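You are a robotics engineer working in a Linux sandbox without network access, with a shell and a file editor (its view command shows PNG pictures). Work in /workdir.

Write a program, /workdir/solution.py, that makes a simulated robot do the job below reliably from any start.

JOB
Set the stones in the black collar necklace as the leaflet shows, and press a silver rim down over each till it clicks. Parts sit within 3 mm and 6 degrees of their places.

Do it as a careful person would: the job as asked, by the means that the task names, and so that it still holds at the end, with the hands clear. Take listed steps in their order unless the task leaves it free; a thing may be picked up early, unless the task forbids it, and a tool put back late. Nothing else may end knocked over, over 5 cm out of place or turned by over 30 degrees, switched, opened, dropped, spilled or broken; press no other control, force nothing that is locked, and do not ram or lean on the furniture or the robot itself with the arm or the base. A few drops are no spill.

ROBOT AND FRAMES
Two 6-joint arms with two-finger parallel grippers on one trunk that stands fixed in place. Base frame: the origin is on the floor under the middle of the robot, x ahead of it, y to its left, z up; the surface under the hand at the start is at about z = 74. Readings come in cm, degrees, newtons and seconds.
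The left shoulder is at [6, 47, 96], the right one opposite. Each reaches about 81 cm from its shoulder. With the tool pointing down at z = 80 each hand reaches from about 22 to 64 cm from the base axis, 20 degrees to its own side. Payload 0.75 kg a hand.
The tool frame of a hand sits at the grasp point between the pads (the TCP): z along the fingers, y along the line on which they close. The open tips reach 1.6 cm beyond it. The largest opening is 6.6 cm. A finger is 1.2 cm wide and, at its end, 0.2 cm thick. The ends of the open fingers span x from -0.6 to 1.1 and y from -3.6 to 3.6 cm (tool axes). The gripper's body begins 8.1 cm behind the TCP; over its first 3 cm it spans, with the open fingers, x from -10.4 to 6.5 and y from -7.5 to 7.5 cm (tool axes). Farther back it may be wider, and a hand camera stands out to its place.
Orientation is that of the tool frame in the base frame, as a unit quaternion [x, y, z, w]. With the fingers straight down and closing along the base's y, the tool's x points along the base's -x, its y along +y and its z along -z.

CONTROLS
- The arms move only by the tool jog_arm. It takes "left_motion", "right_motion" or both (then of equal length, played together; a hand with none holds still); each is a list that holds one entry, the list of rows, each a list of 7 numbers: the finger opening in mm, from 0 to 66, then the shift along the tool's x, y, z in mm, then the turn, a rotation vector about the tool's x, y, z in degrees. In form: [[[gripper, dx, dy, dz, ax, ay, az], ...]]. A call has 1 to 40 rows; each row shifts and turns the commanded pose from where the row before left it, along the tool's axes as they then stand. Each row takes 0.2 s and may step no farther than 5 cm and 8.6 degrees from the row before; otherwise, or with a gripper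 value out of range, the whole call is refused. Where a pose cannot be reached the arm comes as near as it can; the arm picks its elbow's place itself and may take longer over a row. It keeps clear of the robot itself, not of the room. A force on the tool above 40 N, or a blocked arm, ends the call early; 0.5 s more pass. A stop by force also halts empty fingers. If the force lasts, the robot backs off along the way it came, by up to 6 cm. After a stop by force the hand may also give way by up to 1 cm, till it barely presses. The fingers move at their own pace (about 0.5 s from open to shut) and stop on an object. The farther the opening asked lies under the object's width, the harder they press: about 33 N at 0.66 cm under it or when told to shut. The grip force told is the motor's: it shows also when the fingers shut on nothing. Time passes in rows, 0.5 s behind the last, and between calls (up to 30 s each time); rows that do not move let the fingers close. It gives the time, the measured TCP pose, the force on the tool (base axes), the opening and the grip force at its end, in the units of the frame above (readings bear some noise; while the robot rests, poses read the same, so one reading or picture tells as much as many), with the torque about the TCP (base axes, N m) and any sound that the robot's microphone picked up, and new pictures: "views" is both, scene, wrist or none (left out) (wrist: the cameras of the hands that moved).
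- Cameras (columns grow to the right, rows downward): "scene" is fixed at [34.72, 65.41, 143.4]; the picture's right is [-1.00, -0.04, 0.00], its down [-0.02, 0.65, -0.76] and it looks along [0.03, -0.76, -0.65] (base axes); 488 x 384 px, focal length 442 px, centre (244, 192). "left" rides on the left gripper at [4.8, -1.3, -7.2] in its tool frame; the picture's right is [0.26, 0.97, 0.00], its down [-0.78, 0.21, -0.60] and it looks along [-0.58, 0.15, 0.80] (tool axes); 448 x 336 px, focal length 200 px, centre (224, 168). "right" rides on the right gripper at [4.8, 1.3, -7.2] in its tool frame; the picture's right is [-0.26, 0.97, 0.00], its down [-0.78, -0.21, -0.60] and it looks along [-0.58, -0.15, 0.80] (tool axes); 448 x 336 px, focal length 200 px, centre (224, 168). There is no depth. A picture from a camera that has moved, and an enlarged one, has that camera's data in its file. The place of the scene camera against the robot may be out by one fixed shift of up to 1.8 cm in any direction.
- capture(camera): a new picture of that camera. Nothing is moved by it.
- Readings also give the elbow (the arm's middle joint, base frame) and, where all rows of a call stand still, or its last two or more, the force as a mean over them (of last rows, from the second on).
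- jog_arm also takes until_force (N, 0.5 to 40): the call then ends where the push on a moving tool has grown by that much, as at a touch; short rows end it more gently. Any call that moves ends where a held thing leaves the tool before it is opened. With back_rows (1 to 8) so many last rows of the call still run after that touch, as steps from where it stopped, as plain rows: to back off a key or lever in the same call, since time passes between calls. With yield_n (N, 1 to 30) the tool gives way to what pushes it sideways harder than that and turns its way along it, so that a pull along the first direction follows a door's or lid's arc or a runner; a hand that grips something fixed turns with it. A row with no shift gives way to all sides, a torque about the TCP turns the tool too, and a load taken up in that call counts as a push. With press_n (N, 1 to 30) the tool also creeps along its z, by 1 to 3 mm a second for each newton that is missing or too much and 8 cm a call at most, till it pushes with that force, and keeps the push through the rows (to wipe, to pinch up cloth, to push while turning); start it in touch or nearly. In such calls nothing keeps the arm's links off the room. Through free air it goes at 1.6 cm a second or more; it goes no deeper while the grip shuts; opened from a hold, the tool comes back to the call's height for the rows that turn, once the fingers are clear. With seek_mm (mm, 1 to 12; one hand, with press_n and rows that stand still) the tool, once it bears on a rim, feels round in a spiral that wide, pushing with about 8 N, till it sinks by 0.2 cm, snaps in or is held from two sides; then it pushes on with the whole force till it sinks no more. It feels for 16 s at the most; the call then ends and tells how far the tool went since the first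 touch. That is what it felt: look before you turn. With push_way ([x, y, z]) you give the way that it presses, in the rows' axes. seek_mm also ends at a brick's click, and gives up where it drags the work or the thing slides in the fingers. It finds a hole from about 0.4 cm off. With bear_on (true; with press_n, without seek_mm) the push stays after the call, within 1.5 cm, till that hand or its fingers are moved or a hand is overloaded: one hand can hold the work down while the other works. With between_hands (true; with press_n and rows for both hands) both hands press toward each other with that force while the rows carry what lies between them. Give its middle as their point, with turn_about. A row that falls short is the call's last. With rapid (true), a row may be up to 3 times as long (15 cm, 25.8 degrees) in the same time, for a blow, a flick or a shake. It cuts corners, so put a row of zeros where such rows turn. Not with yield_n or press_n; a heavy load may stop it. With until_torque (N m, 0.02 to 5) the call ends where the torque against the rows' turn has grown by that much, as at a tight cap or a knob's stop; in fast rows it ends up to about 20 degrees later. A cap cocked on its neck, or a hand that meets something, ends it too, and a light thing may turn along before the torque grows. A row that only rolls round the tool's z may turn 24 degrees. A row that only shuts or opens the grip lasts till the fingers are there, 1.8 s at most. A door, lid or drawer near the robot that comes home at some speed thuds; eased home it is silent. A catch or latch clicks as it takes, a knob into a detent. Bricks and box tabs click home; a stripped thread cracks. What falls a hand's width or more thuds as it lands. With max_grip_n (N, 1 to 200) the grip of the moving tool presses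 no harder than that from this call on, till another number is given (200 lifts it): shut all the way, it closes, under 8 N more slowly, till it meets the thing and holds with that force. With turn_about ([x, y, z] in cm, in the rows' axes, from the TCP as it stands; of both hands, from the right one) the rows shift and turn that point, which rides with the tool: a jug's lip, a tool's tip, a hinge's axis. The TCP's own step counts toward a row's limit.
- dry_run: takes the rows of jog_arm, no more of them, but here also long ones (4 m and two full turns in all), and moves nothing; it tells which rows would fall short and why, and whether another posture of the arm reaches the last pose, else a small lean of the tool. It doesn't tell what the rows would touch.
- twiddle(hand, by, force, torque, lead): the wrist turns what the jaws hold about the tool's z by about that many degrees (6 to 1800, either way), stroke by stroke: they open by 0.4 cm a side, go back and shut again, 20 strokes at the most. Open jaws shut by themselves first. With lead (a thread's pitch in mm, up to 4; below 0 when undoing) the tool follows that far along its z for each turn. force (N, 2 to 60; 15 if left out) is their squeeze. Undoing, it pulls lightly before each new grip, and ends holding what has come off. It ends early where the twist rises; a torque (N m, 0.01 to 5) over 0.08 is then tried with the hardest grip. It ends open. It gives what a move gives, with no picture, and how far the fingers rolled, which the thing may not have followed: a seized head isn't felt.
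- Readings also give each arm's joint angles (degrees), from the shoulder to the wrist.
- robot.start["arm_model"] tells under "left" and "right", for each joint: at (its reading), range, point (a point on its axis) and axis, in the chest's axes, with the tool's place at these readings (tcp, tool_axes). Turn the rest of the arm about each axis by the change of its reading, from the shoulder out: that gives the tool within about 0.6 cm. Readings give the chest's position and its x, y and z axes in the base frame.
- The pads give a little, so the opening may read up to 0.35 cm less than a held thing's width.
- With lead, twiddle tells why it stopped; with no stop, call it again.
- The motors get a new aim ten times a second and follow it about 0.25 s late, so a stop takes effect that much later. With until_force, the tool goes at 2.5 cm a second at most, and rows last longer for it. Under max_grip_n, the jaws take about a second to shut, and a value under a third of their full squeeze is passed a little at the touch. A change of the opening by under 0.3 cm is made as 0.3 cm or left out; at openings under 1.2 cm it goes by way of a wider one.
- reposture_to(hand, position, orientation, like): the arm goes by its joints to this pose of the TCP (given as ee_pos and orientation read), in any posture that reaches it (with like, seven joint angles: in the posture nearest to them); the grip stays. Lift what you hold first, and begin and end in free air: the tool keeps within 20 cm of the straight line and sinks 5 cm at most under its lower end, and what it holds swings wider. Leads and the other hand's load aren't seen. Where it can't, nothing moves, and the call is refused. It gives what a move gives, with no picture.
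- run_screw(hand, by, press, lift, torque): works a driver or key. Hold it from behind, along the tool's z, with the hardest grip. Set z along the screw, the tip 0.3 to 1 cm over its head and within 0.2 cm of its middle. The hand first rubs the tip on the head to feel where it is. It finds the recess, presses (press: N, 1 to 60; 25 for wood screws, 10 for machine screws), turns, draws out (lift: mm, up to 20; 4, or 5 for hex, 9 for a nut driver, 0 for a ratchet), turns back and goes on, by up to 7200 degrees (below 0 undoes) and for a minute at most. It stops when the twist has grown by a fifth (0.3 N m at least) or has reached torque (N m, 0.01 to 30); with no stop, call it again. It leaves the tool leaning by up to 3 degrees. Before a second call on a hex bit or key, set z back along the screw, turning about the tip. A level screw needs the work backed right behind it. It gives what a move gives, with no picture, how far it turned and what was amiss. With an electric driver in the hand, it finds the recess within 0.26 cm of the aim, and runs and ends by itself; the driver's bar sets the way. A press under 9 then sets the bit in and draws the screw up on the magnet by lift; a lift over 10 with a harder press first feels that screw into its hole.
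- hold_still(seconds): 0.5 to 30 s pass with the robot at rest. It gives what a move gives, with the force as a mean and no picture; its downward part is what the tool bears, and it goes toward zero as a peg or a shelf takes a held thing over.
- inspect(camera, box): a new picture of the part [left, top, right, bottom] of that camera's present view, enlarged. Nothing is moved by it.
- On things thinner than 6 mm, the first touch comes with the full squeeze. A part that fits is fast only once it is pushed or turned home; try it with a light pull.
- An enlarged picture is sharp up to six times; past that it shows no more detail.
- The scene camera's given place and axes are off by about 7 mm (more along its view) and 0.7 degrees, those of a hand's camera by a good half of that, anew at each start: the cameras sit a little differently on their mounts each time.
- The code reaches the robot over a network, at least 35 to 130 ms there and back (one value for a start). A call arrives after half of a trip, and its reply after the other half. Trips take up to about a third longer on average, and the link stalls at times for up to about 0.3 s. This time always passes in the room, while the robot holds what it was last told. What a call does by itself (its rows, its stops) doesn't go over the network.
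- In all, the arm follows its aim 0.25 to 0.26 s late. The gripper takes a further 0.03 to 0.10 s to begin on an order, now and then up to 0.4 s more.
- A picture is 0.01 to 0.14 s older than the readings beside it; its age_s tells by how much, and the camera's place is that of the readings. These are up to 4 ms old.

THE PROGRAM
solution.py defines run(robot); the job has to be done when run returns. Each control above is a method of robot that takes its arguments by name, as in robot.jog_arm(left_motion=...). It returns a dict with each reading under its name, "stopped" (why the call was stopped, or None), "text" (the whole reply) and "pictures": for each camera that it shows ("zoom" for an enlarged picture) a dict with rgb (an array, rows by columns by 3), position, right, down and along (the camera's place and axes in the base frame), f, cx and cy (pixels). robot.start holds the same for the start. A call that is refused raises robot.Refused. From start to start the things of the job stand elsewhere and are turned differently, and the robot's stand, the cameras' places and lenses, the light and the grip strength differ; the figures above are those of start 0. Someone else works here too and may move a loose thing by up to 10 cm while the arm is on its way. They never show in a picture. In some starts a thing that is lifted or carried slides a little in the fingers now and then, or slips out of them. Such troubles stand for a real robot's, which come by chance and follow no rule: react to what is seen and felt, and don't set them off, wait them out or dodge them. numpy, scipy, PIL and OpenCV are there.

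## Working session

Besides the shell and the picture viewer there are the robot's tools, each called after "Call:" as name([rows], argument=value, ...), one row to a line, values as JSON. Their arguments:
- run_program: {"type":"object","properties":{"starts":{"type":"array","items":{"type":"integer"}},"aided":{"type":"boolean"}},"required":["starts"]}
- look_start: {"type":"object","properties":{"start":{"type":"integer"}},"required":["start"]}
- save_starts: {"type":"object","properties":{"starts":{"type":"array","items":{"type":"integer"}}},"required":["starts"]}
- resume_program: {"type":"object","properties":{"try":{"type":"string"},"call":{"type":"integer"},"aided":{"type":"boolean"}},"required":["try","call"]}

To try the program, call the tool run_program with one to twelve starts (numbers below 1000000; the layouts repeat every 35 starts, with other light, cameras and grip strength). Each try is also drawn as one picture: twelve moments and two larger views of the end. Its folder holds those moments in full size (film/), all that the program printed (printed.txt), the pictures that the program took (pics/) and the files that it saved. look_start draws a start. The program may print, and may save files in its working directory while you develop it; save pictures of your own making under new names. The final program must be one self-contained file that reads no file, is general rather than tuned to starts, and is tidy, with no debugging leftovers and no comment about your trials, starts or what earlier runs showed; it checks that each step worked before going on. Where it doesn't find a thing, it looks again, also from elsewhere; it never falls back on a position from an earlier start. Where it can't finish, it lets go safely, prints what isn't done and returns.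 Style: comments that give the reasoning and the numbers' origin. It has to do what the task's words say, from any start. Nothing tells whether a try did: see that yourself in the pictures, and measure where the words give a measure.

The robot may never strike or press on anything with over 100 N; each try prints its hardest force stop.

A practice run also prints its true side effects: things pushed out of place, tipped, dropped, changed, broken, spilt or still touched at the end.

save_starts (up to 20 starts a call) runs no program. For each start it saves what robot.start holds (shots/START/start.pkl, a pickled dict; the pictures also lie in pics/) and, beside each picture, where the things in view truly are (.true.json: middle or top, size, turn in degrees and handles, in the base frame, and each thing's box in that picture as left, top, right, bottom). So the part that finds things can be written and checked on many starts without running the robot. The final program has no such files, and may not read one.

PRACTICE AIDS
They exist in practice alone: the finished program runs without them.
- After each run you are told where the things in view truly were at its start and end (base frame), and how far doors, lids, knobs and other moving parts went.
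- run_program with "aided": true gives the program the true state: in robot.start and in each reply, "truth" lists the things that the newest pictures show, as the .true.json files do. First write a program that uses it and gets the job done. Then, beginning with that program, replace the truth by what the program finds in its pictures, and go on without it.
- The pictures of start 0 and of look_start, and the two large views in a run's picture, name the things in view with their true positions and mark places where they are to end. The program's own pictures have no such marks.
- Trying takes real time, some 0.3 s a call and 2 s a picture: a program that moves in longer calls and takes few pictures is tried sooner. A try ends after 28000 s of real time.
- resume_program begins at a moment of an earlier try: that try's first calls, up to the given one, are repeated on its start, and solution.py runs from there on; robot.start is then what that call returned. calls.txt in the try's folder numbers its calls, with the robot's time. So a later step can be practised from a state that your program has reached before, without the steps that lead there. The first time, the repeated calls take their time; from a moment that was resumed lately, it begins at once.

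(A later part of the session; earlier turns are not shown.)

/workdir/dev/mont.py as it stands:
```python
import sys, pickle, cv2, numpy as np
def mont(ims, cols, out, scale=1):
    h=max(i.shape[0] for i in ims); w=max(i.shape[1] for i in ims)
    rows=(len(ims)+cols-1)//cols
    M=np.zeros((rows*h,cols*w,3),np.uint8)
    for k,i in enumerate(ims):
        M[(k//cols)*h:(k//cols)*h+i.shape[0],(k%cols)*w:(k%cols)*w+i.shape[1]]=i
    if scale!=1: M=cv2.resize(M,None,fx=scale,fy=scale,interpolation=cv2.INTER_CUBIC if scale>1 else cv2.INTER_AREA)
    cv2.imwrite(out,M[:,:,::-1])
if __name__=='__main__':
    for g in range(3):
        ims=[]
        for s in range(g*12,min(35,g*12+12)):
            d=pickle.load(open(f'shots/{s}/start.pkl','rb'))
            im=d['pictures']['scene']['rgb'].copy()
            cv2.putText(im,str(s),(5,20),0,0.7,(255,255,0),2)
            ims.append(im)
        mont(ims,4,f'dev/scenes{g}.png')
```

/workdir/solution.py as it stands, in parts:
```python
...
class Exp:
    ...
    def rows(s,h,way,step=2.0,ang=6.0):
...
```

```bash
cd /workdir; cat > dev/kin.py <<'E'
import numpy as np
from scipy.spatial.transform import Rotation as Rot
J=[0,1,3,4,5,6]
class Kin:
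    def __init__(s,start,h):
        m=start['arm_model'][h]
        s.at=np.array(m['at'])[J]; s.pt=np.array(m['point'])[J]+[0,0,96]; ax=np.array(m['axis'])[J]; s.ax=ax/np.linalg.norm(ax,axis=1)[:,None]
        s.tcp=np.array(m['tcp'])+[0,0,96]; s.R=Rot.from_matrix(np.array(m['tool_axes']).T).as_matrix(); s.range=np.array(m['range'])[J]
    def fk(s,q,jac=False):
        R=np.eye(3); t=np.zeros(3); A=[];P=[]
        for i in range(6):
            A.append(R@s.ax[i]); P.append(R@s.pt[i]+t)
            Ri=Rot.from_rotvec(s.ax[i]*np.radians(q[i]-s.at[i])).as_matrix()
            t=t+R@(s.pt[i]-Ri@s.pt[i]); R=R@Ri
        p=R@s.tcp+t
        if not jac: return p,R@s.R
        A=np.array(A);P=np.array(P)
        return p,R@s.R,np.vstack([np.cross(A,p-P).T*np.pi/180,A.T])
    def ik(s,p,R,q):
        q=np.array(q,float)
        for it in range(60):
            p0,R0,Jm=s.fk(q,True)
            e=np.r_[p-p0,Rot.from_matrix(R@R0.T).as_rotvec(degrees=True)]
            if np.abs(e).max()<1e-5: break
            d=np.linalg.solve(Jm.T@Jm+1e-5*np.eye(6),Jm.T@e); q+=d/max(1,np.abs(d).max()/15)
        return q,np.abs(e).max()
E
python3 -c "
import pickle,numpy as np,sys
sys.path.insert(0,'dev'); from kin import *
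np.set_printoptions(suppress=True,precision=2,linewidth=200)
L=pickle.load(open('runs/005_start12/log.pkl','rb'))
K=Kin(L[0]['r'],'left')
print(np.linalg.norm(np.diff(np.vstack([K.pt,K.tcp]),axis=0),axis=1))
for l in L[4:]:
    r=l['r']
    if 'left_joint angles' not in r: continue
    q=np.array(r['left_joint angles'])[J]; p,R=K.fk(q)
    qm,_=K.ik(np.array(r['left_ee_pos']),Rot.from_quat(r['left_orientation']).as_matrix(),q)
    c=l['cmd']['left']; qc,e=K.ik(c[0]+[-5.3,4.45,4.7],Rot.from_quat(c[1]).as_matrix(),q)
    print(l['tag'].ljust(9),q,p-r['left_ee_pos'],qc,q-qc)
"
for s in 0 1 2 3 4 5 6 7; do python3 -c "
import pickle;d=pickle.load(open('shots/$s/start.pkl','rb'));print(d['arm_model']['left']['point'][1],d['arm_model']['right']['point'][1],d['chest position'],d['left_ee_pos'],d['right_ee_pos'],d['pictures']['left']['f'],d['pictures']['right']['f'])"; done
```

```text
[ 4.8  30.59 20.   10.   10.47  9.5 ]
zero      [ 47.8  59.1  14.4   0.1 106.8  47.7] [0.03 0.02 0.03] [ 47.71  57.23  18.4    0.04 104.39  47.67] [ 0.09  1.87 -4.    0.06  2.41  0.03]
zero      [ 47.8  59.1  14.4   0.1 106.7  47.7] [-0.01  0.   -0.04] [ 47.71  57.23  18.4    0.04 104.39  47.67] [ 0.09  1.87 -4.    0.06  2.31  0.03]
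low       [47.8 55.6 36.7  0.1 89.9 47.6] [-0.03 -0.03  0.06] [47.71 52.91 38.37  0.04 88.75 47.66] [ 0.09  2.69 -1.67  0.06  1.15 -0.06]
ax0 0.1   [47.8 55.6 36.8  0.1 89.8 47.6] [-0.06 -0.02 -0.  ] [47.64 53.18 37.83  0.04 89.   47.59] [ 0.16  2.42 -1.03  0.06  0.8   0.01]
ax0 0.1   [47.7 55.6 36.5  0.  89.8 47.6] [ 0.04 -0.    0.03] [47.56 53.47 37.29  0.04 89.27 47.52] [ 0.14  2.13 -0.79 -0.04  0.53  0.08]
ax0 0.1   [47.7 55.6 36.2  0.  90.  47.5] [-0.    0.03  0.05] [47.49 53.76 36.73  0.04 89.53 47.44] [ 0.21  1.84 -0.53 -0.04  0.47  0.06]
ax0 0.1   [47.6 55.6 35.4  0.  90.3 47.5] [ 0.07 -0.    0.06] [47.42 54.06 36.16  0.04 89.81 47.37] [ 0.18  1.54 -0.76 -0.04  0.49  0.13]
ax0 0.1   [47.6 55.7 34.6  0.  90.8 47.4] [ 0.01  0.04 -0.05] [47.34 54.36 35.57  0.04 90.09 47.3 ] [ 0.26  1.34 -0.97 -0.04  0.71  0.1 ]
ax0 0.1   [47.5 55.7 34.5  0.  90.8 47.3] [-0.02 -0.03 -0.02] [47.27 54.67 34.97  0.04 90.38 47.22] [ 0.23  1.03 -0.47 -0.04  0.42  0.08]
ax0 0.2   [47.3 55.7 33.3  0.  91.3 47.1] [0.05 0.02 0.03] [47.13 55.32 33.72  0.04 90.99 47.08] [ 0.17  0.38 -0.42 -0.04  0.31  0.02]
ax0 0.2   [47.1 56.7 31.2  0.  92.3 46.9] [ 0.06  0.02 -0.01] [46.98 56.   32.39  0.04 91.63 46.94] [ 0.12  0.7  -1.19 -0.04  0.67 -0.04]
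ax0 0.2   [47.  57.6 29.3  0.  93.4 46.8] [-0.    0.02  0.  ] [46.84 56.74 30.97  0.04 92.32 46.79] [ 0.16  0.86 -1.67 -0.04  1.08  0.01]
ax0 -0.2  [47.  57.6 29.3  0.  93.4 46.8] [-0.01  0.01  0.  ] [46.98 56.   32.39  0.04 91.63 46.94] [ 0.02  1.6  -3.09 -0.04  1.77 -0.14]
ax0 -0.2  [47.  57.5 31.4  0.  92.3 46.8] [-0.    0.   -0.04] [47.13 55.32 33.72  0.04 90.99 47.08] [-0.13  2.18 -2.32 -0.04  1.31 -0.28]
ax0 -0.2  [47.1 57.4 33.1  0.  91.4 46.9] [-0.02 -0.03 -0.01] [47.27 54.67 34.97  0.04 90.38 47.22] [-0.17  2.73 -1.87 -0.04  1.02 -0.32]
ax0 -0.2  [47.2 57.3 34.   0.  91.1 47. ] [-0.03  0.   -0.03] [47.42 54.06 36.16  0.04 89.81 47.37] [-0.22  3.24 -2.16 -0.04  1.29 -0.37]
ax0 -0.2  [47.4 56.7 35.1  0.  90.5 47.2] [-0.04 -0.02 -0.03] [47.56 53.47 37.29  0.04 89.27 47.52] [-0.16  3.23 -2.19 -0.04  1.23 -0.32]
ax0 -0.2  [47.5 56.1 36.3  0.  89.8 47.3] [-0.02 -0.04 -0.02] [47.71 52.91 38.37  0.04 88.75 47.66] [-0.21  3.19 -2.07 -0.04  1.05 -0.36]
ax0 -0.2  [47.6 55.6 37.3  0.  89.4 47.5] [-0.02  0.   -0.06] [47.86 52.36 39.41  0.04 88.25 47.81] [-0.26  3.24 -2.11 -0.04  1.15 -0.31]
ax0 -0.2  [47.8 55.  38.4  0.  88.8 47.7] [ 0.02 -0.01  0.04] [48.01 51.84 40.4   0.04 87.78 47.96] [-0.21  3.16 -2.   -0.04  1.02 -0.26]
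ax0 0.2   [47.8 55.  38.4  0.  88.8 47.7] [ 0.03 -0.01  0.03] [47.86 52.36 39.41  0.04 88.25 47.81] [-0.06  2.64 -1.01 -0.04  0.55 -0.11]
ax0 0.2   [47.8 55.  37.7  0.  89.2 47.7] [ 0.03 -0.01  0.06] [47.71 52.91 38.37  0.04 88.75 47.66] [ 0.09  2.09 -0.67 -0.04  0.45  0.04]
ax1 0.1   [47.8 55.  37.5  0.  89.3 47.6] [ 0.02  0.01 -0.01] [47.64 52.61 38.94  0.04 88.47 47.59] [ 0.16  2.39 -1.44 -0.04  0.83  0.01]
ax1 0.1   [47.8 55.  37.5  0.  89.3 47.6] [ 0.01 -0.   -0.02] [47.58 52.31 39.51  0.04 88.2  47.53] [ 0.22  2.69 -2.01 -0.04  1.1   0.07]
ax1 0.1   [47.7 54.9 38.2  0.  89.  47.5] [ 0.03 -0.01  0.02] [47.51 52.02 40.06  0.04 87.94 47.46] [ 0.19  2.88 -1.86 -0.04  1.06  0.04]
ax1 0.1   [47.6 54.6 39.2  0.  88.4 47.4] [ 0.01  0.   -0.04] [47.44 51.74 40.6   0.04 87.68 47.39] [ 0.16  2.86 -1.4  -0.04  0.72  0.01]
ax1 0.1   [47.5 54.1 40.1  0.  88.  47.3] [ 0.02  0.03 -0.02] [47.37 51.46 41.13  0.04 87.43 47.32] [ 0.13  2.64 -1.03 -0.04  0.57 -0.02]
ax1 0.1   [47.5 53.9 40.4  0.  87.9 47.3] [ 0.    0.03 -0.01] [47.31 51.19 41.65  0.04 87.18 47.26] [ 0.19  2.71 -1.25 -0.04  0.72  0.04]
ax1 0.2   [47.3 53.2 41.8  0.  87.3 47.1] [ 0.04  0.05 -0.06] [47.17 50.65 42.67  0.04 86.7  47.12] [ 0.13  2.55 -0.87 -0.04  0.6  -0.02]
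ax1 0.2   [47.2 52.7 42.6  0.  86.9 47. ] [0.04 0.04 0.01] [47.03 50.14 43.65  0.04 86.24 46.98] [ 0.17  2.56 -1.05 -0.04  0.66  0.02]
ax1 0.2   [47.1 52.2 43.3  0.  86.6 46.9] [0.07 0.03 0.04] [46.89 49.63 44.6   0.04 85.79 46.84] [ 0.21  2.57 -1.3  -0.04  0.81  0.06]
ax1 -0.2  [47.1 52.2 43.3  0.  86.6 46.9] [0.07 0.02 0.03] [47.03 50.14 43.65  0.04 86.24 46.98] [ 0.07  2.06 -0.35 -0.04  0.36 -0.08]
ax1 -0.2  [47.1 52.2 42.6  0.  86.9 46.9] [0.07 0.01 0.02] [47.17 50.65 42.67  0.04 86.7  47.12] [-0.07  1.55 -0.07 -0.04  0.2  -0.22]
ax1 -0.2  [47.1 52.2 41.6  0.  87.4 47. ] [0.06 0.02 0.05] [47.31 51.19 41.65  0.04 87.18 47.26] [-0.21  1.01 -0.05 -0.04  0.22 -0.26]
ax1 -0.2  [47.3 52.3 40.7  0.  87.7 47.1] [-0.02 -0.03 -0.02] [47.44 51.74 40.6   0.04 87.68 47.39] [-0.14  0.56  0.1  -0.04  0.02 -0.29]
ax1 -0.2  [47.5 52.6 39.1  0.  88.5 47.3] [-0.01  0.    0.03] [47.58 52.31 39.51  0.04 88.2  47.53] [-0.08  0.29 -0.41 -0.04  0.3  -0.23]
ax1 -0.2  [47.6 53.1 38.2  0.  89.  47.4] [-0.02  0.01  0.  ] [47.71 52.91 38.37  0.04 88.75 47.66] [-0.11  0.19 -0.17 -0.04  0.25 -0.26]
ax1 -0.2  [47.7 53.7 37.1  0.  89.4 47.6] [ 0.06  0.   -0.04] [47.84 53.53 37.18  0.04 89.32 47.8 ] [-0.14  0.17 -0.08 -0.04  0.08 -0.2 ]
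ax1 -0.2  [47.8 54.2 35.9  0.  90.  47.7] [ 0.04 -0.02  0.05] [47.98 54.17 35.93  0.04 89.92 47.93] [-0.18  0.03 -0.03 -0.04  0.08 -0.23]
ax1 0.2   [47.8 54.2 36.3  0.  89.9 47.7] [0.02 0.01 0.03] [47.84 53.53 37.18  0.04 89.32 47.8 ] [-0.04  0.67 -0.88 -0.04  0.58 -0.1 ]
ax1 0.2   [47.8 54.2 36.4  0.  89.8 47.7] [0.01 0.   0.03] [47.71 52.91 38.37  0.04 88.75 47.66] [ 0.09  1.29 -1.97 -0.04  1.05  0.04]
ax2 0.1   [47.8 54.2 36.6  0.  89.8 47.7] [0.01 0.02 0.01] [47.71 52.9  38.19  0.04 88.93 47.66] [ 0.09  1.3  -1.59 -0.04  0.87  0.04]
ax2 0.1   [47.8 54.2 36.6  0.  89.8 47.7] [0.01 0.02 0.01] [47.71 52.89 38.02  0.04 89.12 47.66] [ 0.09  1.31 -1.42 -0.04  0.68  0.04]
ax2 0.1   [47.8 54.2 36.5  0.  89.9 47.7] [ 0.02 -0.    0.06] [47.71 52.88 37.84  0.04 89.3  47.66] [ 0.09  1.32 -1.34 -0.04  0.6   0.04]
ax2 0.1   [47.8 54.3 36.5  0.  90.  47.7] [-0.    0.   -0.05] [47.71 52.88 37.66  0.04 89.49 47.66] [ 0.09  1.42 -1.16 -0.04  0.51  0.04]
ax2 0.1   [47.8 54.3 36.5  0.  90.1 47.7] [-0.03 -0.01 -0.05] [47.71 52.88 37.47  0.04 89.68 47.66] [ 0.09  1.42 -0.97 -0.04  0.42  0.04]
ax2 0.1   [47.8 54.3 36.5  0.  90.2 47.7] [-0.04 -0.02 -0.07] [47.71 52.87 37.28  0.04 89.87 47.66] [ 0.09  1.43 -0.78 -0.04  0.33  0.04]
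ax2 0.2   [47.8 54.3 35.6  0.  91.1 47.7] [-0.03  0.   -0.04] [47.71 52.87 36.9   0.04 90.25 47.66] [ 0.09  1.43 -1.3  -0.04  0.85  0.04]
ax2 0.2   [47.8 54.3 35.5  0.  91.2 47.7] [-0.02  0.   -0.04] [47.71 52.88 36.51  0.04 90.63 47.66] [ 0.09  1.42 -1.01 -0.04  0.57  0.04]
ax2 0.2   [47.8 54.3 35.4  0.  91.6 47.7] [-0.02 -0.02 -0.  ] [47.71 52.89 36.1   0.04 91.03 47.66] [ 0.09  1.41 -0.7  -0.04  0.57  0.04]
ax2 -0.2  [47.8 54.3 35.4  0.  91.5 47.7] [-0.   -0.04 -0.03] [47.71 52.88 36.51  0.04 90.63 47.66] [ 0.09  1.42 -1.11 -0.04  0.87  0.04]
ax2 -0.2  [47.8 54.3 35.4  0.  91.2 47.7] [-0.03 -0.04 -0.04] [47.71 52.87 36.9   0.04 90.25 47.66] [ 0.09  1.43 -1.5  -0.04  0.95  0.04]
ax2 -0.2  [47.8 54.3 35.6  0.  90.9 47.7] [-0.01 -0.02 -0.04] [47.71 52.87 37.28  0.04 89.87 47.66] [ 0.09  1.43 -1.68 -0.04  1.03  0.04]
ax2 -0.2  [47.8 54.2 35.7  0.  90.6 47.7] [-0.01 -0.03  0.02] [47.71 52.88 37.66  0.04 89.49 47.66] [ 0.09  1.32 -1.96 -0.04  1.11  0.04]
ax2 -0.2  [47.8 54.2 36.4  0.  90.1 47.7] [-0.01 -0.04  0.01] [47.71 52.89 38.02  0.04 89.12 47.66] [ 0.09  1.31 -1.62 -0.04  0.98  0.04]
ax2 -0.2  [47.7 54.2 36.6  0.  89.8 47.7] [ 0.04  0.04 -0.03] [47.71 52.91 38.37  0.04 88.75 47.66] [-0.01  1.29 -1.77 -0.04  1.05  0.04]
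ax2 -0.2  [47.7 54.2 36.6  0.  89.6 47.7] [0.05 0.02 0.  ] [47.71 52.93 38.71  0.04 88.39 47.66] [-0.01  1.27 -2.11 -0.04  1.21  0.04]
ax2 -0.2  [47.7 54.2 37.3  0.  89.2 47.7] [ 0.05  0.04 -0.03] [47.71 52.95 39.04  0.04 88.03 47.66] [-0.01  1.25 -1.74 -0.04  1.17  0.04]
ax2 0.2   [47.7 54.2 37.5  0.  89.1 47.7] [ 0.06  0.03 -0.05] [47.71 52.93 38.71  0.04 88.39 47.66] [-0.01  1.27 -1.21 -0.04  0.71  0.04]
ax2 0.2   [47.7 54.2 37.4  0.  89.2 47.7] [0.07 0.01 0.02] [47.71 52.91 38.37  0.04 88.75 47.66] [-0.01  1.29 -0.97 -0.04  0.45  0.04]
grip      [47.7 54.2 37.3  0.  89.6 47.7] [0.04 0.03 0.03] [47.71 52.91 38.37  0.04 88.75 47.66] [-0.01  1.29 -1.07 -0.04  0.85  0.04]
grip      [47.7 54.2 37.4 -0.1 89.3 47.7] [ 0.04  0.01 -0.03] [47.71 52.91 38.37  0.04 88.75 47.66] [-0.01  1.29 -0.97 -0.14  0.55  0.04]
[6.0, 47.0, 0.0] [6.0, -47.0, 0.0] [-0.0, 0.01, 96.02] [33.23, 12.31, 101.51] [30.1, -18.59, 107.83] 200.5 200.5
[6.0, 47.0, 0.0] [6.0, -47.0, 0.0] [-0.0, -0.02, 96.0] [31.46, 16.41, 107.44] [37.46, -18.57, 98.63] 200.5 200.5
[6.0, 47.0, 0.0] [6.0, -47.0, 0.0] [0.01, -0.01, 96.02] [34.85, 23.16, 103.69] [34.38, -8.54, 100.73] 200.5 200.5
[6.0, 47.0, 0.0] [6.0, -47.0, 0.0] [-0.01, -0.01, 95.99] [31.44, 16.39, 108.34] [28.42, -5.82, 105.93] 200.5 200.5
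[6.0, 47.0, 0.0] [6.0, -47.0, 0.0] [-0.01, 0.0, 96.0] [36.68, 20.15, 104.33] [34.35, -8.4, 100.01] 200.5 200.5
[6.0, 47.0, 0.0] [6.0, -47.0, 0.0] [0.01, -0.02, 96.0] [45.57, 33.67, 101.87] [28.51, -5.4, 105.75] 200.5 200.5
[6.0, 47.0, 0.0] [6.0, -47.0, 0.0] [-0.02, -0.0, 96.01] [36.45, 36.1, 102.55] [28.29, -6.12, 103.65] 200.5 200.5
[6.0, 47.0, 0.0] [6.0, -47.0, 0.0] [0.02, -0.01, 96.01] [28.26, 6.53, 105.28] [35.74, -21.68, 103.13] 200.5 200.5
```

```bash
cd /workdir; ls runs/005_start12/pics/*.png; cat > dev/pm.py <<'E'
import sys,glob,cv2; sys.path.insert(0,'/workdir/dev')
from mont import mont
# usage: pm.py rundir cols scale idx...
d=sys.argv[1]; cols=int(sys.argv[2]); sc=float(sys.argv[3]); fs=sorted(glob.glob(d+'/pics/*.png'))
sel=[f for i in sys.argv[4:] for f in fs if int(f.split('/')[-1].split('_')[0])==int(i)] if len(sys.argv)>4 else [f for f in fs if '/000_' not in f]
ims=[]
for f in sel:
    im=cv2.imread(f)[:,:,::-1].copy(); cv2.putText(im,f.split('/')[-1][:-4],(3,14),0,0.5,(255,255,0),1); ims.append(im)
mont(ims,cols,'/workdir/dev/m.png',sc)
E
python3 dev/pm.py runs/005_start12 4 1
```

```text
runs/005_start12/pics/000_left.png
runs/005_start12/pics/000_right.png
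runs/005_start12/pics/000_scene.png
runs/005_start12/pics/008_left.png
runs/005_start12/pics/010_left.png
runs/005_start12/pics/011_zoom.png
runs/005_start12/pics/012_zoom.png
runs/005_start12/pics/080_left.png
runs/005_start12/pics/081_zoom.png
runs/005_start12/pics/083_left.png
runs/005_start12/pics/084_zoom.png
```

View /workdir/dev/m.png

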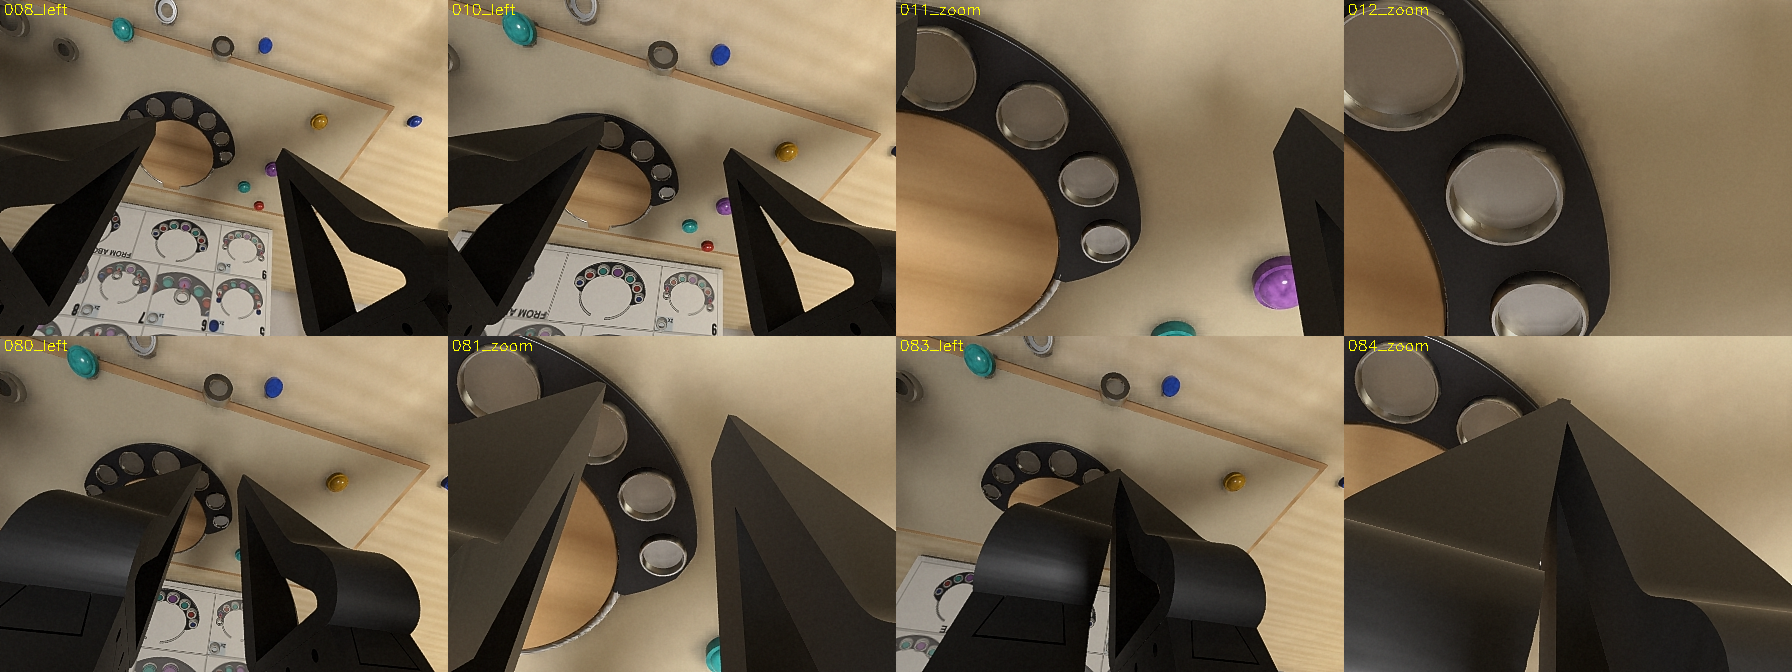

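```bash
cd /workdir; cat > dev/akin.py <<'E'
import numpy as np
from scipy.spatial.transform import Rotation as Rot
J=[0,1,3,4,5,6]
def rz(a):
    c,s=np.cos(np.radians(a)),np.sin(np.radians(a)); return np.array([[c,-s,0],[s,c,0],[0,0,1.]])
def ry(a):
    c,s=np.cos(np.radians(a)),np.sin(np.radians(a)); return np.array([[c,0,s],[0,1.,0],[-s,0,c]])
def rx(a):
    c,s=np.cos(np.radians(a)),np.sin(np.radians(a)); return np.array([[1.,0,0],[0,c,-s],[0,s,c]])
L1,A1,L2,L3=30.585,11.227,30.0,19.974
LO=np.array([-175,-104,2,-175,-105,-175.]); HI=np.array([175,70,178,175,126,175.])
SG={'left':-1,'right':1}
def sh(h): return np.array([6.,-47.*SG[h],96.])
def fk(h,q):
    s=SG[h]; B=rz(s*q[0]); F=B@ry(q[1]+q[2]); R=F@rz(s*q[3])@ry(q[4])@rz(s*q[5])
    return sh(h)+L1*(B@ry(q[1]+A1))[:,2]+L2*F[:,2]+L3*R[:,2],R
def jac(h,q):
    p,R=fk(h,q); Jm=np.zeros((6,6))
    for i in range(6):
        d=np.array(q,float); d[i]+=1e-4; p2,R2=fk(h,d)
        Jm[:3,i]=(p2-p)/1e-4; Jm[3:,i]=Rot.from_matrix(R2@R.T).as_rotvec(degrees=True)/1e-4
    return Jm
def ik(h,p,R,near=None):
    s=SG[h]; w=np.asarray(p,float)-L3*R[:,2]-sh(h); hd=np.degrees(np.arctan2(w[1],w[0])); r=np.hypot(w[0],w[1]); d=np.linalg.norm(w)
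    c=(d*d-L1*L1-L2*L2)/(2*L1*L2)
    if abs(c)>1: return None
    e=np.arccos(c); a=np.degrees(np.arctan2(r,w[2])-np.arctan2(L2*np.sin(e),L1+L2*c))
    q1=a-A1; q2=np.degrees(e)+A1
    M=(rz(hd)@ry(q1+q2)).T@R
    q4=np.degrees(np.arccos(np.clip(M[2,2],-1,1))); q3=np.degrees(np.arctan2(M[1,2],M[0,2])); q5=np.degrees(np.arctan2(M[2,1],-M[2,0]))
    return np.array([s*hd,q1,q2,s*q3,q4,s*q5])
def toolR(heading,lean):
    """fingers lean toward heading by lean; lean>0: camera high (B) when x points along heading"""
    return rz(heading)@ry(180-lean)@rz(180)
E
cat > dev/explib.py <<'E'
import numpy as np, cv2, pickle, time
np.set_printoptions(suppress=True,precision=2,linewidth=220)
class Exp:
    def __init__(s,robot):
        s.r=robot; s.last=robot.start; s.log=[]; s.grip={'left':66,'right':66}
        s.cmd={h:s.pose(h) for h in ('left','right')}
        s.rec('start',robot.start)
    def pose(s,h): return np.array(s.last[h+'_ee_pos'],float),Rot.from_quat(s.last[h+'_orientation']).as_matrix()
    def q(s,h): return np.array(s.last[h+'_joint angles'])[J]
    def qc(s,h): return ik(h,*s.cmd[h])
    def rec(s,tag,r,**k):
        s.log.append(dict(tag=tag,r=r,cmd=dict(s.cmd),**k))
        if 'left_ee_pos' in r: s.last=r
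    def save(s): pickle.dump(s.log,open('log.pkl','wb'))
    def play(s,h,poses,tag='',hold=0,**k):
        p,R=s.cmd[h]; rows=[]
        for pn,Rn in poses:
            rows.append([s.grip[h]]+[float(x) for x in R.T@(pn-p)*10]+[float(x) for x in Rot.from_matrix(R.T@Rn).as_rotvec(degrees=True)]); p,R=pn,Rn
        s.cmd[h]=(p,R); rows+=[[s.grip[h],0,0,0,0,0,0]]*hold
        while rows:
            r=s.r.jog_arm(**{h+'_motion':[rows[:40]]},**k); rows=rows[40:]
        s.rec(tag,r,hand=h); s.show(h,tag); return r
    def goq(s,h,q,n=None,**k):
        q0=s.qc(h); q=np.array(q,float)
        if n is None:
            P=[fk(h,q0+(q-q0)*t) for t in np.linspace(0,1,21)]
            n=int(np.ceil(max(1e-3,20*max(max(np.linalg.norm(a[0]-b[0])/3,Rot.from_matrix(a[1].T@b[1]).magnitude()/np.radians(8)) for a,b in zip(P,P[1:])))))
        return s.play(h,[fk(h,q0+(q-q0)*i/n) for i in range(1,n+1)],**k)
    def go(s,h,p,R,**k):
        q=ik(h,p,R); assert q is not None and (q>LO).all() and (q<HI).all(),(p,q)
        return s.goq(h,q,**k)
    def sync(s,h,p,R):
        q=ik(h,p,R)
        r=s.r.reposture_to(hand=h,position=[float(x) for x in p],orientation=[float(x) for x in Rot.from_matrix(R).as_quat()],like=[float(x) for x in np.insert(q,2,0)])
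        s.cmd[h]=(np.array(p,float),R); s.rec('sync',r,hand=h); s.show(h,'sync')
    def show(s,h,tag):
        m,M=s.pose(h); c,C=s.cmd[h]; r=s.last
        odd=[k+str(v) for k,v in r.items() if 'reach' in k or 'sound' in k]
        print(f"{tag:8s} t={r['time']:.1f} err {np.round((m-c)*10,1)} q {s.q(h)} dq {s.q(h)-s.qc(h)} F {r[h+'_wrist_force']} w {r[h+'_width']} {r['stopped'] or ''}{odd or ''}")
    def pic(s,cam,box=None,tag=''):
        r=s.r.capture(camera=cam) if box is None else s.r.inspect(camera=cam,box=[int(b) for b in box])
        s.rec(tag or 'pic',r,cam=cam,box=box,state={k:v for k,v in s.last.items() if k not in('pictures','truth','text')}); return r
    def zoom(s,cam,pt,size,tag=''):
        """zoom on a world point, size in cm"""
        p,R=s.pose(cam); c=p+R@np.array([4.8,1.3*SG[cam],-7.2]); al=R@np.array([-.575,-.154*SG[cam],.803]); ri=R@np.array([-.259*SG[cam],.966,0]); dn=np.cross(al,ri)
        v=np.array(pt)-c; z=v@al; u=224+200.5*(v@ri)/z; w=168+200.5*(v@dn)/z; hh=min(168,max(28,200.5*size/z/2)); hw=hh*4/3
        u=np.clip(u,hw,448-hw); w=np.clip(w,hh,336-hh)
        return s.pic(cam,[u-hw,w-hh,u+hw,w+hh],tag)
E
cat > dev/e2.py <<'E'
def run(robot):
    e=Exp(robot)
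    e.sync('right',np.array([30,-35,95.]),ry(180))
    h='left'
    e.sync(h,np.array([35,15,95.]),ry(180))
    e.go(h,np.array([46,5,86.]),toolR(-70,30),tag='B')
    q0=e.qc(h)
    for j,w in enumerate([.6,2.5,2,2,1.5,2]):
        for d in list(np.arange(1,9))+list(np.arange(7,-9,-1))+list(np.arange(-7,1)):
            q=q0.copy(); q[j]+=d*w/8*1.5; e.goq(h,q,tag=f'j{j} {d}')
    e.save()
E
cat dev/akin.py dev/explib.py dev/e2.py > solution.py
```

```text
(no output)
```

Call:
run_program(starts=[12,3,25])

```text
start 12: the program ran to its end; ended at 168 s after 195 calls; force stops 0; side effects: none; picture: runs/006_start12/film.png
truly, at the start (base frame, cm): large purple stone middle [55.2, 15.7, 75.8], turned 96.0 degrees; medium teal stone middle [42.0, -7.9, 75.7], turned 142.0 degrees; medium teal stone middle [60.0, 12.3, 75.7], turned 25.0 degrees; small red stone middle [63.5, 16.3, 75.7], turned 10.0 degrees; small red stone middle [28.4, 13.6, 74.6], turned 108.0 degrees; tiny blue stone middle [39.3, 8.3, 74.5], turned -61.0 degrees; tiny blue stone middle [42.6, 32.6, 74.5], turned -79.0 degrees; large silver rim middle [44.2, -20.3, 75.5], turned 27.0 degrees; medium silver rim middle [47.7, -28.5, 75.3], turned -8.0 degrees; medium silver rim middle [63.3, -23.3, 75.5], turned -70.0 degrees; small silver rim middle [36.0, -15.2, 74.4], turned 0.0 degrees; small silver rim middle [40.9, 3.5, 75.2], turned -128.0 degrees; tiny silver rim middle [45.8, -14.6, 75.5], turned -157.0 degrees; tiny silver rim middle [39.0, -3.6, 74.4], turned -133.0 degrees; black collar necklace middle [55.2, 0.0, 75.5], turned -90.0 degrees; medium yellow stone middle [46.0, 18.8, 75.7], turned -90.0 degrees
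truly, at the end (base frame, cm): large purple stone middle [55.2, 15.7, 75.8], turned 96.0 degrees; medium teal stone middle [42.0, -7.9, 75.7], turned 142.0 degrees; medium teal stone middle [60.0, 12.3, 75.7], turned 25.0 degrees; small red stone middle [63.5, 16.3, 75.7], turned 10.0 degrees; small red stone middle [28.4, 13.6, 74.6], turned 108.0 degrees; tiny blue stone middle [39.3, 8.3, 74.5], turned -61.0 degrees; tiny blue stone middle [42.6, 32.6, 74.5], turned -79.0 degrees; large silver rim middle [44.2, -20.3, 75.5], turned 27.0 degrees; medium silver rim middle [47.7, -28.5, 75.3], turned -8.0 degrees; medium silver rim middle [63.3, -23.3, 75.5], turned -70.0 degrees; small silver rim middle [36.0, -15.2, 74.4], turned 0.0 degrees; small silver rim middle [40.9, 3.5, 75.2], turned -128.0 degrees; tiny silver rim middle [45.8, -14.6, 75.5], turned -157.0 degrees; tiny silver rim middle [39.0, -3.6, 74.4], turned -133.0 degrees; black collar necklace middle [55.2, 0.0, 75.5], turned -90.0 degrees; collar stone board middle [53.5, 0.0, 74.8], turned -90.0 degrees
-14.1] q [ 41.7  36.9  81.6  22.3  38.2 137.5] dq [-0.02  1.33  0.12 -0.23  0.01  0.54] F [-2.7, 2.5, -0.4] w 6.59 
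j5 -1    t=155.4 err [ -2.5   2.3 -14.1] q [ 41.7  36.9  81.6  22.3  38.2 136.8] dq [-0.02  1.33  0.12 -0.23  0.01  0.22] F [-1.9, 0.4, -0.2] w 6.59 
j5 -2    t=156.2 err [ -2.8   2.2 -13.9] q [ 41.7  36.9  81.6  22.5  38.3 136.1] dq [-0.02  1.33  0.12 -0.03  0.11 -0.11] F [-2.7, 0.4, 0.1] w 6.59 
j5 -3    t=157.0 err [ -2.7   2.4 -14. ] q [ 41.7  36.9  81.6  22.4  38.3 135.9] dq [-0.02  1.33  0.12 -0.13  0.11  0.07] F [2.2, -1.4, 0.7] w 6.59 
j5 -4    t=157.8 err [ -2.8   2.3 -14. ] q [ 41.7  36.9  81.6  22.5  38.2 135.7] dq [-0.02  1.33  0.12 -0.03  0.01  0.24] F [2.3, -2.6, 0.9] w 6.59 
j5 -5    t=158.7 err [ -2.7   2.5 -14.2] q [ 41.7  36.9  81.6  22.3  38.2 135.4] dq [-0.02  1.33  0.12 -0.23  0.01  0.32] F [-2.0, 2.7, 0.6] w 6.59 
j5 -6    t=159.5 err [ -2.6   2.7 -14.2] q [ 41.7  36.9  81.6  22.2  38.3 135.2] dq [-0.02  1.33  0.12 -0.33  0.11  0.49] F [-2.7, 2.1, -0.7] w 6.59 
j5 -7    t=160.3 err [ -3.    1.9 -13.9] q [ 41.7  36.9  81.6  22.7  38.3 134.2] dq [-0.02  1.33  0.12  0.17  0.11 -0.13] F [-0.4, -0.9, 0.7] w 6.59 
j5 -8    t=161.1 err [ -2.6   2.7 -14.3] q [ 41.7  36.9  81.6  22.2  38.3 134.4] dq [-0.02  1.33  0.12 -0.33  0.11  0.44] F [1.3, 0.7, 1.0] w 6.59 
j5 -7    t=162.0 err [ -2.7   2.6 -14.3] q [ 41.7  36.9  81.6  22.3  38.3 134.4] dq [-0.02  1.33  0.12 -0.23  0.11  0.07] F [1.1, -0.7, 0.2] w 6.59 
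j5 -6    t=162.8 err [ -2.6   2.6 -14.3] q [ 41.8  36.9  81.6  22.3  38.2 134.7] dq [ 0.08  1.33  0.12 -0.23  0.01 -0.01] F [5.7, -3.7, 1.0] w 6.59 
j5 -5    t=163.6 err [ -2.6   2.6 -14.3] q [ 41.8  36.9  81.7  22.3  38.2 135.1] dq [ 0.08  1.33  0.22 -0.23  0.01  0.02] F [-0.4, 0.7, 0.2] w 6.59 
j5 -4    t=164.5 err [ -2.6   2.6 -14.3] q [ 41.8  36.9  81.7  22.3  38.2 135.4] dq [ 0.08  1.33  0.22 -0.23  0.01 -0.06] F [-0.2, 0.4, 0.7] w 6.59 
j5 -3    t=165.3 err [ -2.6   2.5 -14.3] q [ 41.8  36.9  81.7  22.3  38.2 135.7] dq [ 0.08  1.33  0.22 -0.23  0.01 -0.13] F [0.1, 0.9, 0.8] w 6.59 
j5 -2    t=166.1 err [ -2.5   2.5 -14.2] q [ 41.8  36.9  81.6  22.3  38.2 136.1] dq [ 0.08  1.33  0.12 -0.23  0.01 -0.11] F [-0.2, 0.4, 0.7] w 6.59 
j5 -1    t=166.9 err [ -2.5   2.5 -14.2] q [ 41.8  36.9  81.6  22.3  38.2 136.4] dq [ 0.08  1.33  0.12 -0.23  0.01 -0.18] F [-0.4, 0.6, 0.7] w 6.59 
j5 0     t=167.8 err [ -2.5   2.4 -14.2] q [ 41.8  36.9  81.6  22.3  38.1 136.8] dq [ 0.08  1.33  0.12 -0.23 -0.09 -0.16] F [0.6, 0.6, 0.5] w 6.59

start 3: the program ran to its end; ended at 161 s after 195 calls; force stops 0; side effects: none; picture: runs/006_start3/film.png
truly, at the start (base frame, cm): large purple stone middle [48.9, 35.4, 74.7], turned 73.0 degrees; medium teal stone middle [48.0, 27.2, 75.7], turned -150.0 degrees; medium teal stone middle [45.2, -8.7, 75.7], turned -51.0 degrees; small red stone middle [28.5, 16.3, 74.6], turned 59.0 degrees; small red stone middle [59.3, 31.4, 75.7], turned 151.0 degrees; tiny blue stone middle [30.7, -5.3, 74.5], turned -86.0 degrees; tiny blue stone middle [35.7, 2.2, 74.9], turned -16.0 degrees; large silver rim middle [30.5, 9.5, 74.4], turned -89.0 degrees; medium silver rim middle [53.4, -18.0, 75.5], turned 29.0 degrees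; medium silver rim middle [40.8, -13.1, 75.5], turned -94.0 degrees; small silver rim middle [40.9, -23.9, 75.1], turned 145.0 degrees; small silver rim middle [34.3, 21.6, 74.4], turned -40.0 degrees; tiny silver rim middle [32.9, -12.4, 74.4], turned 7.0 degrees; tiny silver rim middle [35.9, -20.3, 75.1], turned 48.0 degrees; medium yellow stone middle [41.0, 23.8, 75.7], turned -90.0 degrees; black collar necklace middle [50.2, 5.0, 75.5], turned -90.0 degrees
truly, at the end (base frame, cm): large purple stone middle [48.9, 35.4, 74.7], turned 73.0 degrees; medium teal stone middle [48.0, 27.2, 75.7], turned -150.0 degrees; medium teal stone middle [45.2, -8.7, 75.7], turned -51.0 degrees; small red stone middle [28.5, 16.3, 74.6], turned 59.0 degrees; small red stone middle [59.3, 31.4, 75.7], turned 151.0 degrees; tiny blue stone middle [30.7, -5.3, 74.5], turned -86.0 degrees; tiny blue stone middle [35.7, 2.2, 74.9], turned -16.0 degrees; large silver rim middle [30.5, 9.5, 74.4], turned -89.0 degrees; medium silver rim middle [53.4, -18.0, 75.5], turned 29.0 degrees; medium silver rim middle [40.8, -13.1, 75.5], turned -94.0 degrees; small silver rim middle [40.9, -23.9, 75.1], turned 145.0 degrees; small silver rim middle [34.3, 21.6, 74.4], turned -40.0 degrees; tiny silver rim middle [32.9, -12.4, 74.4], turned 7.0 degrees; tiny silver rim middle [35.9, -20.3, 75.1], turned 48.0 degrees; black collar necklace middle [50.2, 5.0, 75.5], turned -90.0 degrees; collar stone board middle [48.5, 5.0, 74.8], turned -90.0 degrees
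5] q [ 41.7  36.8  81.4  22.3  38.4 137.4] dq [-0.02  1.23 -0.08 -0.23  0.21  0.44] F [4.7, -2.8, 1.5] w 6.59 
j5 -1    t=149.1 err [ -1.7   1.8 -12.6] q [ 41.7  36.8  81.4  22.3  38.4 136.9] dq [-0.02  1.23 -0.08 -0.23  0.21  0.32] F [-0.9, 0.5, 0.6] w 6.59 
j5 -2    t=149.8 err [ -1.7   1.8 -12.6] q [ 41.7  36.8  81.4  22.3  38.4 136.5] dq [-0.02  1.23 -0.08 -0.23  0.21  0.29] F [-2.4, 2.0, 0.5] w 6.59 
j5 -3    t=150.6 err [ -1.7   1.8 -12.7] q [ 41.7  36.8  81.4  22.3  38.4 135.9] dq [-0.02  1.23 -0.08 -0.23  0.21  0.07] F [3.7, -4.0, 1.7] w 6.59 
j5 -4    t=151.4 err [ -1.8   1.9 -12.8] q [ 41.7  36.8  81.4  22.3  38.3 135.9] dq [-0.02  1.23 -0.08 -0.23  0.11  0.44] F [4.1, -3.6, 2.0] w 6.59 
j5 -5    t=152.4 err [ -1.9   1.8 -12.9] q [ 41.7  36.8  81.4  22.3  38.3 135.5] dq [-0.02  1.23 -0.08 -0.23  0.11  0.42] F [-1.7, 0.9, 0.6] w 6.59 
j5 -6    t=153.2 err [ -1.9   1.8 -13. ] q [ 41.7  36.8  81.4  22.3  38.3 135.1] dq [-0.02  1.23 -0.08 -0.23  0.11  0.39] F [-2.0, 0.3, 0.6] w 6.59 
j5 -7    t=154.0 err [ -1.9   1.8 -13. ] q [ 41.7  36.9  81.4  22.3  38.3 134.6] dq [-0.02  1.33 -0.08 -0.23  0.11  0.27] F [-1.8, 1.0, 0.8] w 6.59 
j5 -8    t=154.8 err [ -1.9   1.8 -13. ] q [ 41.7  36.9  81.4  22.3  38.3 134.2] dq [-0.02  1.33 -0.08 -0.23  0.11  0.24] F [-1.5, 2.0, 0.0] w 6.59 
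j5 -7    t=155.6 err [ -1.9   1.8 -13. ] q [ 41.7  36.9  81.4  22.3  38.4 134.2] dq [-0.02  1.33 -0.08 -0.23  0.21 -0.13] F [-2.2, 1.7, 0.2] w 6.59 
j5 -6    t=156.3 err [ -1.7   1.6 -12.9] q [ 41.7  36.9  81.4  22.4  38.2 134.2] dq [-0.02  1.33 -0.08 -0.13  0.01 -0.51] F [5.3, -4.6, 1.3] w 6.59 
j5 -5    t=157.1 err [ -1.9   1.7 -13.1] q [ 41.7  36.9  81.5  22.4  38.3 134.7] dq [-0.02  1.33  0.02 -0.13  0.11 -0.38] F [0.9, -1.7, -1.0] w 6.59 
j5 -4    t=157.9 err [ -1.9   1.7 -13.2] q [ 41.7  36.9  81.5  22.4  38.3 135.2] dq [-0.02  1.33  0.02 -0.13  0.11 -0.26] F [0.5, -0.1, -0.6] w 6.59 
j5 -3    t=158.7 err [ -2.    1.8 -13.2] q [ 41.7  36.9  81.5  22.4  38.3 135.5] dq [-0.02  1.33  0.02 -0.13  0.11 -0.33] F [1.5, -1.6, -0.2] w 6.59 
j5 -2    t=159.5 err [ -2.1   1.9 -13.3] q [ 41.7  36.9  81.5  22.4  38.4 135.8] dq [-0.02  1.33  0.02 -0.13  0.21 -0.41] F [-4.9, 2.8, -1.5] w 6.59 
j5 -1    t=160.3 err [ -2.3   1.8 -13.4] q [ 41.7  36.9  81.5  22.6  38.3 136.1] dq [-0.02  1.33  0.02  0.07  0.11 -0.48] F [-4.6, 3.3, -0.7] w 6.59 
j5 0     t=161.1 err [ -3.    1.9 -13.5] q [ 41.7  36.9  81.5  22.7  38.4 136.1] dq [-0.02  1.33  0.02  0.17  0.21 -0.86] F [0.1, -0.6, 1.9] w 6.59

start 25: the program ran to its end; ended at 160 s after 195 calls; force stops 0; side effects: none; picture: runs/006_start25/film.png
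truly, at the start (base frame, cm): large purple stone middle [41.9, 4.9, 75.8], turned 103.0 degrees; medium teal stone middle [60.1, 13.9, 75.7], turned -14.0 degrees; medium teal stone middle [26.8, 8.1, 74.6], turned 8.0 degrees; small red stone middle [62.8, 22.0, 75.7], turned 22.0 degrees; small red stone middle [47.0, 31.8, 74.6], turned 48.0 degrees; tiny blue stone middle [60.3, 6.7, 75.6], turned 153.0 degrees; tiny blue stone middle [54.8, 12.3, 75.6], turned 159.0 degrees; large silver rim middle [60.9, -24.6, 75.5], turned -55.0 degrees; medium silver rim middle [41.1, -39.2, 74.4], turned -54.0 degrees; medium silver rim middle [40.9, -2.5, 75.2], turned 22.0 degrees; small silver rim middle [48.5, -30.9, 75.5], turned -47.0 degrees; small silver rim middle [44.8, -21.6, 75.5], turned 29.0 degrees; tiny silver rim middle [48.7, -39.3, 74.4], turned -8.0 degrees; tiny silver rim middle [57.5, -32.3, 75.5], turned 152.0 degrees; medium yellow stone middle [46.0, 13.8, 75.7], turned -90.0 degrees; black collar necklace middle [55.2, -5.0, 75.5], turned -90.0 degrees
truly, at the end (base frame, cm): large purple stone middle [41.9, 4.9, 75.8], turned 103.0 degrees; medium teal stone middle [60.1, 13.9, 75.7], turned -14.0 degrees; medium teal stone middle [26.8, 8.1, 74.6], turned 8.0 degrees; small red stone middle [62.8, 22.0, 75.7], turned 22.0 degrees; small red stone middle [47.0, 31.8, 74.6], turned 48.0 degrees; tiny blue stone middle [60.3, 6.7, 75.6], turned 153.0 degrees; tiny blue stone middle [54.8, 12.3, 75.6], turned 159.0 degrees; large silver rim middle [60.9, -24.6, 75.5], turned -55.0 degrees; medium silver rim middle [41.1, -39.2, 74.4], turned -54.0 degrees; medium silver rim middle [40.9, -2.5, 75.2], turned 22.0 degrees; small silver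 rim middle [48.5, -30.9, 75.5], turned -47.0 degrees; small silver rim middle [44.8, -21.6, 75.5], turned 29.0 degrees; tiny silver rim middle [48.7, -39.3, 74.4], turned -8.0 degrees; tiny silver rim middle [57.5, -32.3, 75.5], turned 152.0 degrees; medium yellow stone middle [46.0, 13.8, 75.7], turned -90.0 degrees; black collar necklace middle [55.2, -5.0, 75.5], turned -90.0 degrees
-3.2   2.  -13.6] q [ 41.7  36.8  81.5  22.6  38.5 137.2] dq [-0.02  1.23  0.02  0.07  0.31  0.24] F [-1.2, 0.4, 1.3] w 6.6 
j5 -1    t=148.1 err [ -2.    1.3 -12.7] q [ 41.7  36.8  81.6  22.7  38.1 136.3] dq [-0.02  1.23  0.12  0.17 -0.09 -0.28] F [4.5, -4.4, 1.5] w 6.6 
j5 -2    t=148.9 err [ -1.7   2.2 -13.4] q [ 41.7  36.8  81.6  22.4  38.1 136.4] dq [-0.02  1.23  0.12 -0.13 -0.09  0.19] F [2.4, -1.2, -0.4] w 6.6 
j5 -3    t=149.7 err [ -1.9   2.6 -13.6] q [ 41.7  36.8  81.6  22.2  38.2 136.3] dq [-0.02  1.23  0.12 -0.33  0.01  0.47] F [-5.9, 5.7, -0.4] w 6.6 
j5 -4    t=150.5 err [ -1.9   2.5 -13.5] q [ 41.7  36.8  81.6  22.2  38.2 136.2] dq [-0.02  1.23  0.12 -0.33  0.01  0.74] F [-2.7, 3.3, -0.5] w 6.6 
j5 -5    t=151.3 err [ -2.1   2.3 -13.4] q [ 41.7  36.8  81.5  22.3  38.2 135.4] dq [-0.02  1.23  0.02 -0.23  0.01  0.32] F [1.7, -0.2, 1.0] w 6.6 
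j5 -6    t=152.1 err [ -2.1   1.9 -13.2] q [ 41.7  36.8  81.5  22.5  38.2 135. ] dq [-0.02  1.23  0.02 -0.03  0.01  0.29] F [-0.4, 1.5, -0.4] w 6.6 
j5 -7    t=152.9 err [ -2.1   1.9 -13.3] q [ 41.7  36.8  81.5  22.5  38.2 134.7] dq [-0.02  1.23  0.02 -0.03  0.01  0.37] F [-1.1, 1.4, -0.3] w 6.6 
j5 -8    t=153.7 err [ -2.1   1.9 -13.3] q [ 41.8  36.8  81.5  22.5  38.2 134.4] dq [ 0.08  1.23  0.02 -0.03  0.01  0.44] F [-1.0, 0.7, -0.1] w 6.6 
j5 -7    t=154.5 err [ -2.2   2.  -13.3] q [ 41.8  36.8  81.5  22.5  38.2 134.4] dq [ 0.08  1.23  0.02 -0.03  0.01  0.07] F [-1.5, 0.5, -0.2] w 6.6 
j5 -6    t=155.3 err [ -2.8   1.5 -13.2] q [ 41.7  36.8  81.5  22.7  38.3 134.4] dq [-0.02  1.23  0.02  0.17  0.11 -0.31] F [0.1, 0.7, 1.2] w 6.6 
j5 -5    t=156.1 err [ -2.7   1.4 -13.2] q [ 41.7  36.8  81.5  22.7  38.3 134.4] dq [-0.02  1.23  0.02  0.17  0.11 -0.68] F [3.0, -3.2, 1.5] w 6.6 
j5 -4    t=156.9 err [ -2.9   2.  -13.5] q [ 41.7  36.8  81.5  22.5  38.4 135.3] dq [-0.02  1.23  0.02 -0.03  0.21 -0.16] F [-4.9, 3.6, -1.3] w 6.6 
j5 -3    t=157.7 err [ -3.    1.6 -13.3] q [ 41.7  36.8  81.5  22.7  38.4 135.4] dq [-0.02  1.23  0.02  0.17  0.21 -0.43] F [-1.0, 0.3, 0.8] w 6.6 
j5 -2    t=158.4 err [ -3.1   1.5 -13.3] q [ 41.7  36.9  81.5  22.8  38.4 135.4] dq [-0.02  1.33  0.02  0.27  0.21 -0.81] F [-0.1, 0.8, 1.3] w 6.6 
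j5 -1    t=159.2 err [ -2.4   2.3 -13.4] q [ 41.7  36.9  81.5  22.3  38.4 136.7] dq [-0.02  1.33  0.02 -0.23  0.21  0.12] F [-3.0, 2.7, 0.1] w 6.6 
j5 0     t=160.0 err [ -2.6   1.8 -13.2] q [ 41.7  36.9  81.5  22.6  38.4 136.7] dq [-0.02  1.33  0.02  0.07  0.21 -0.26] F [-0.7, 0.7, 1.9] w 6.6
```

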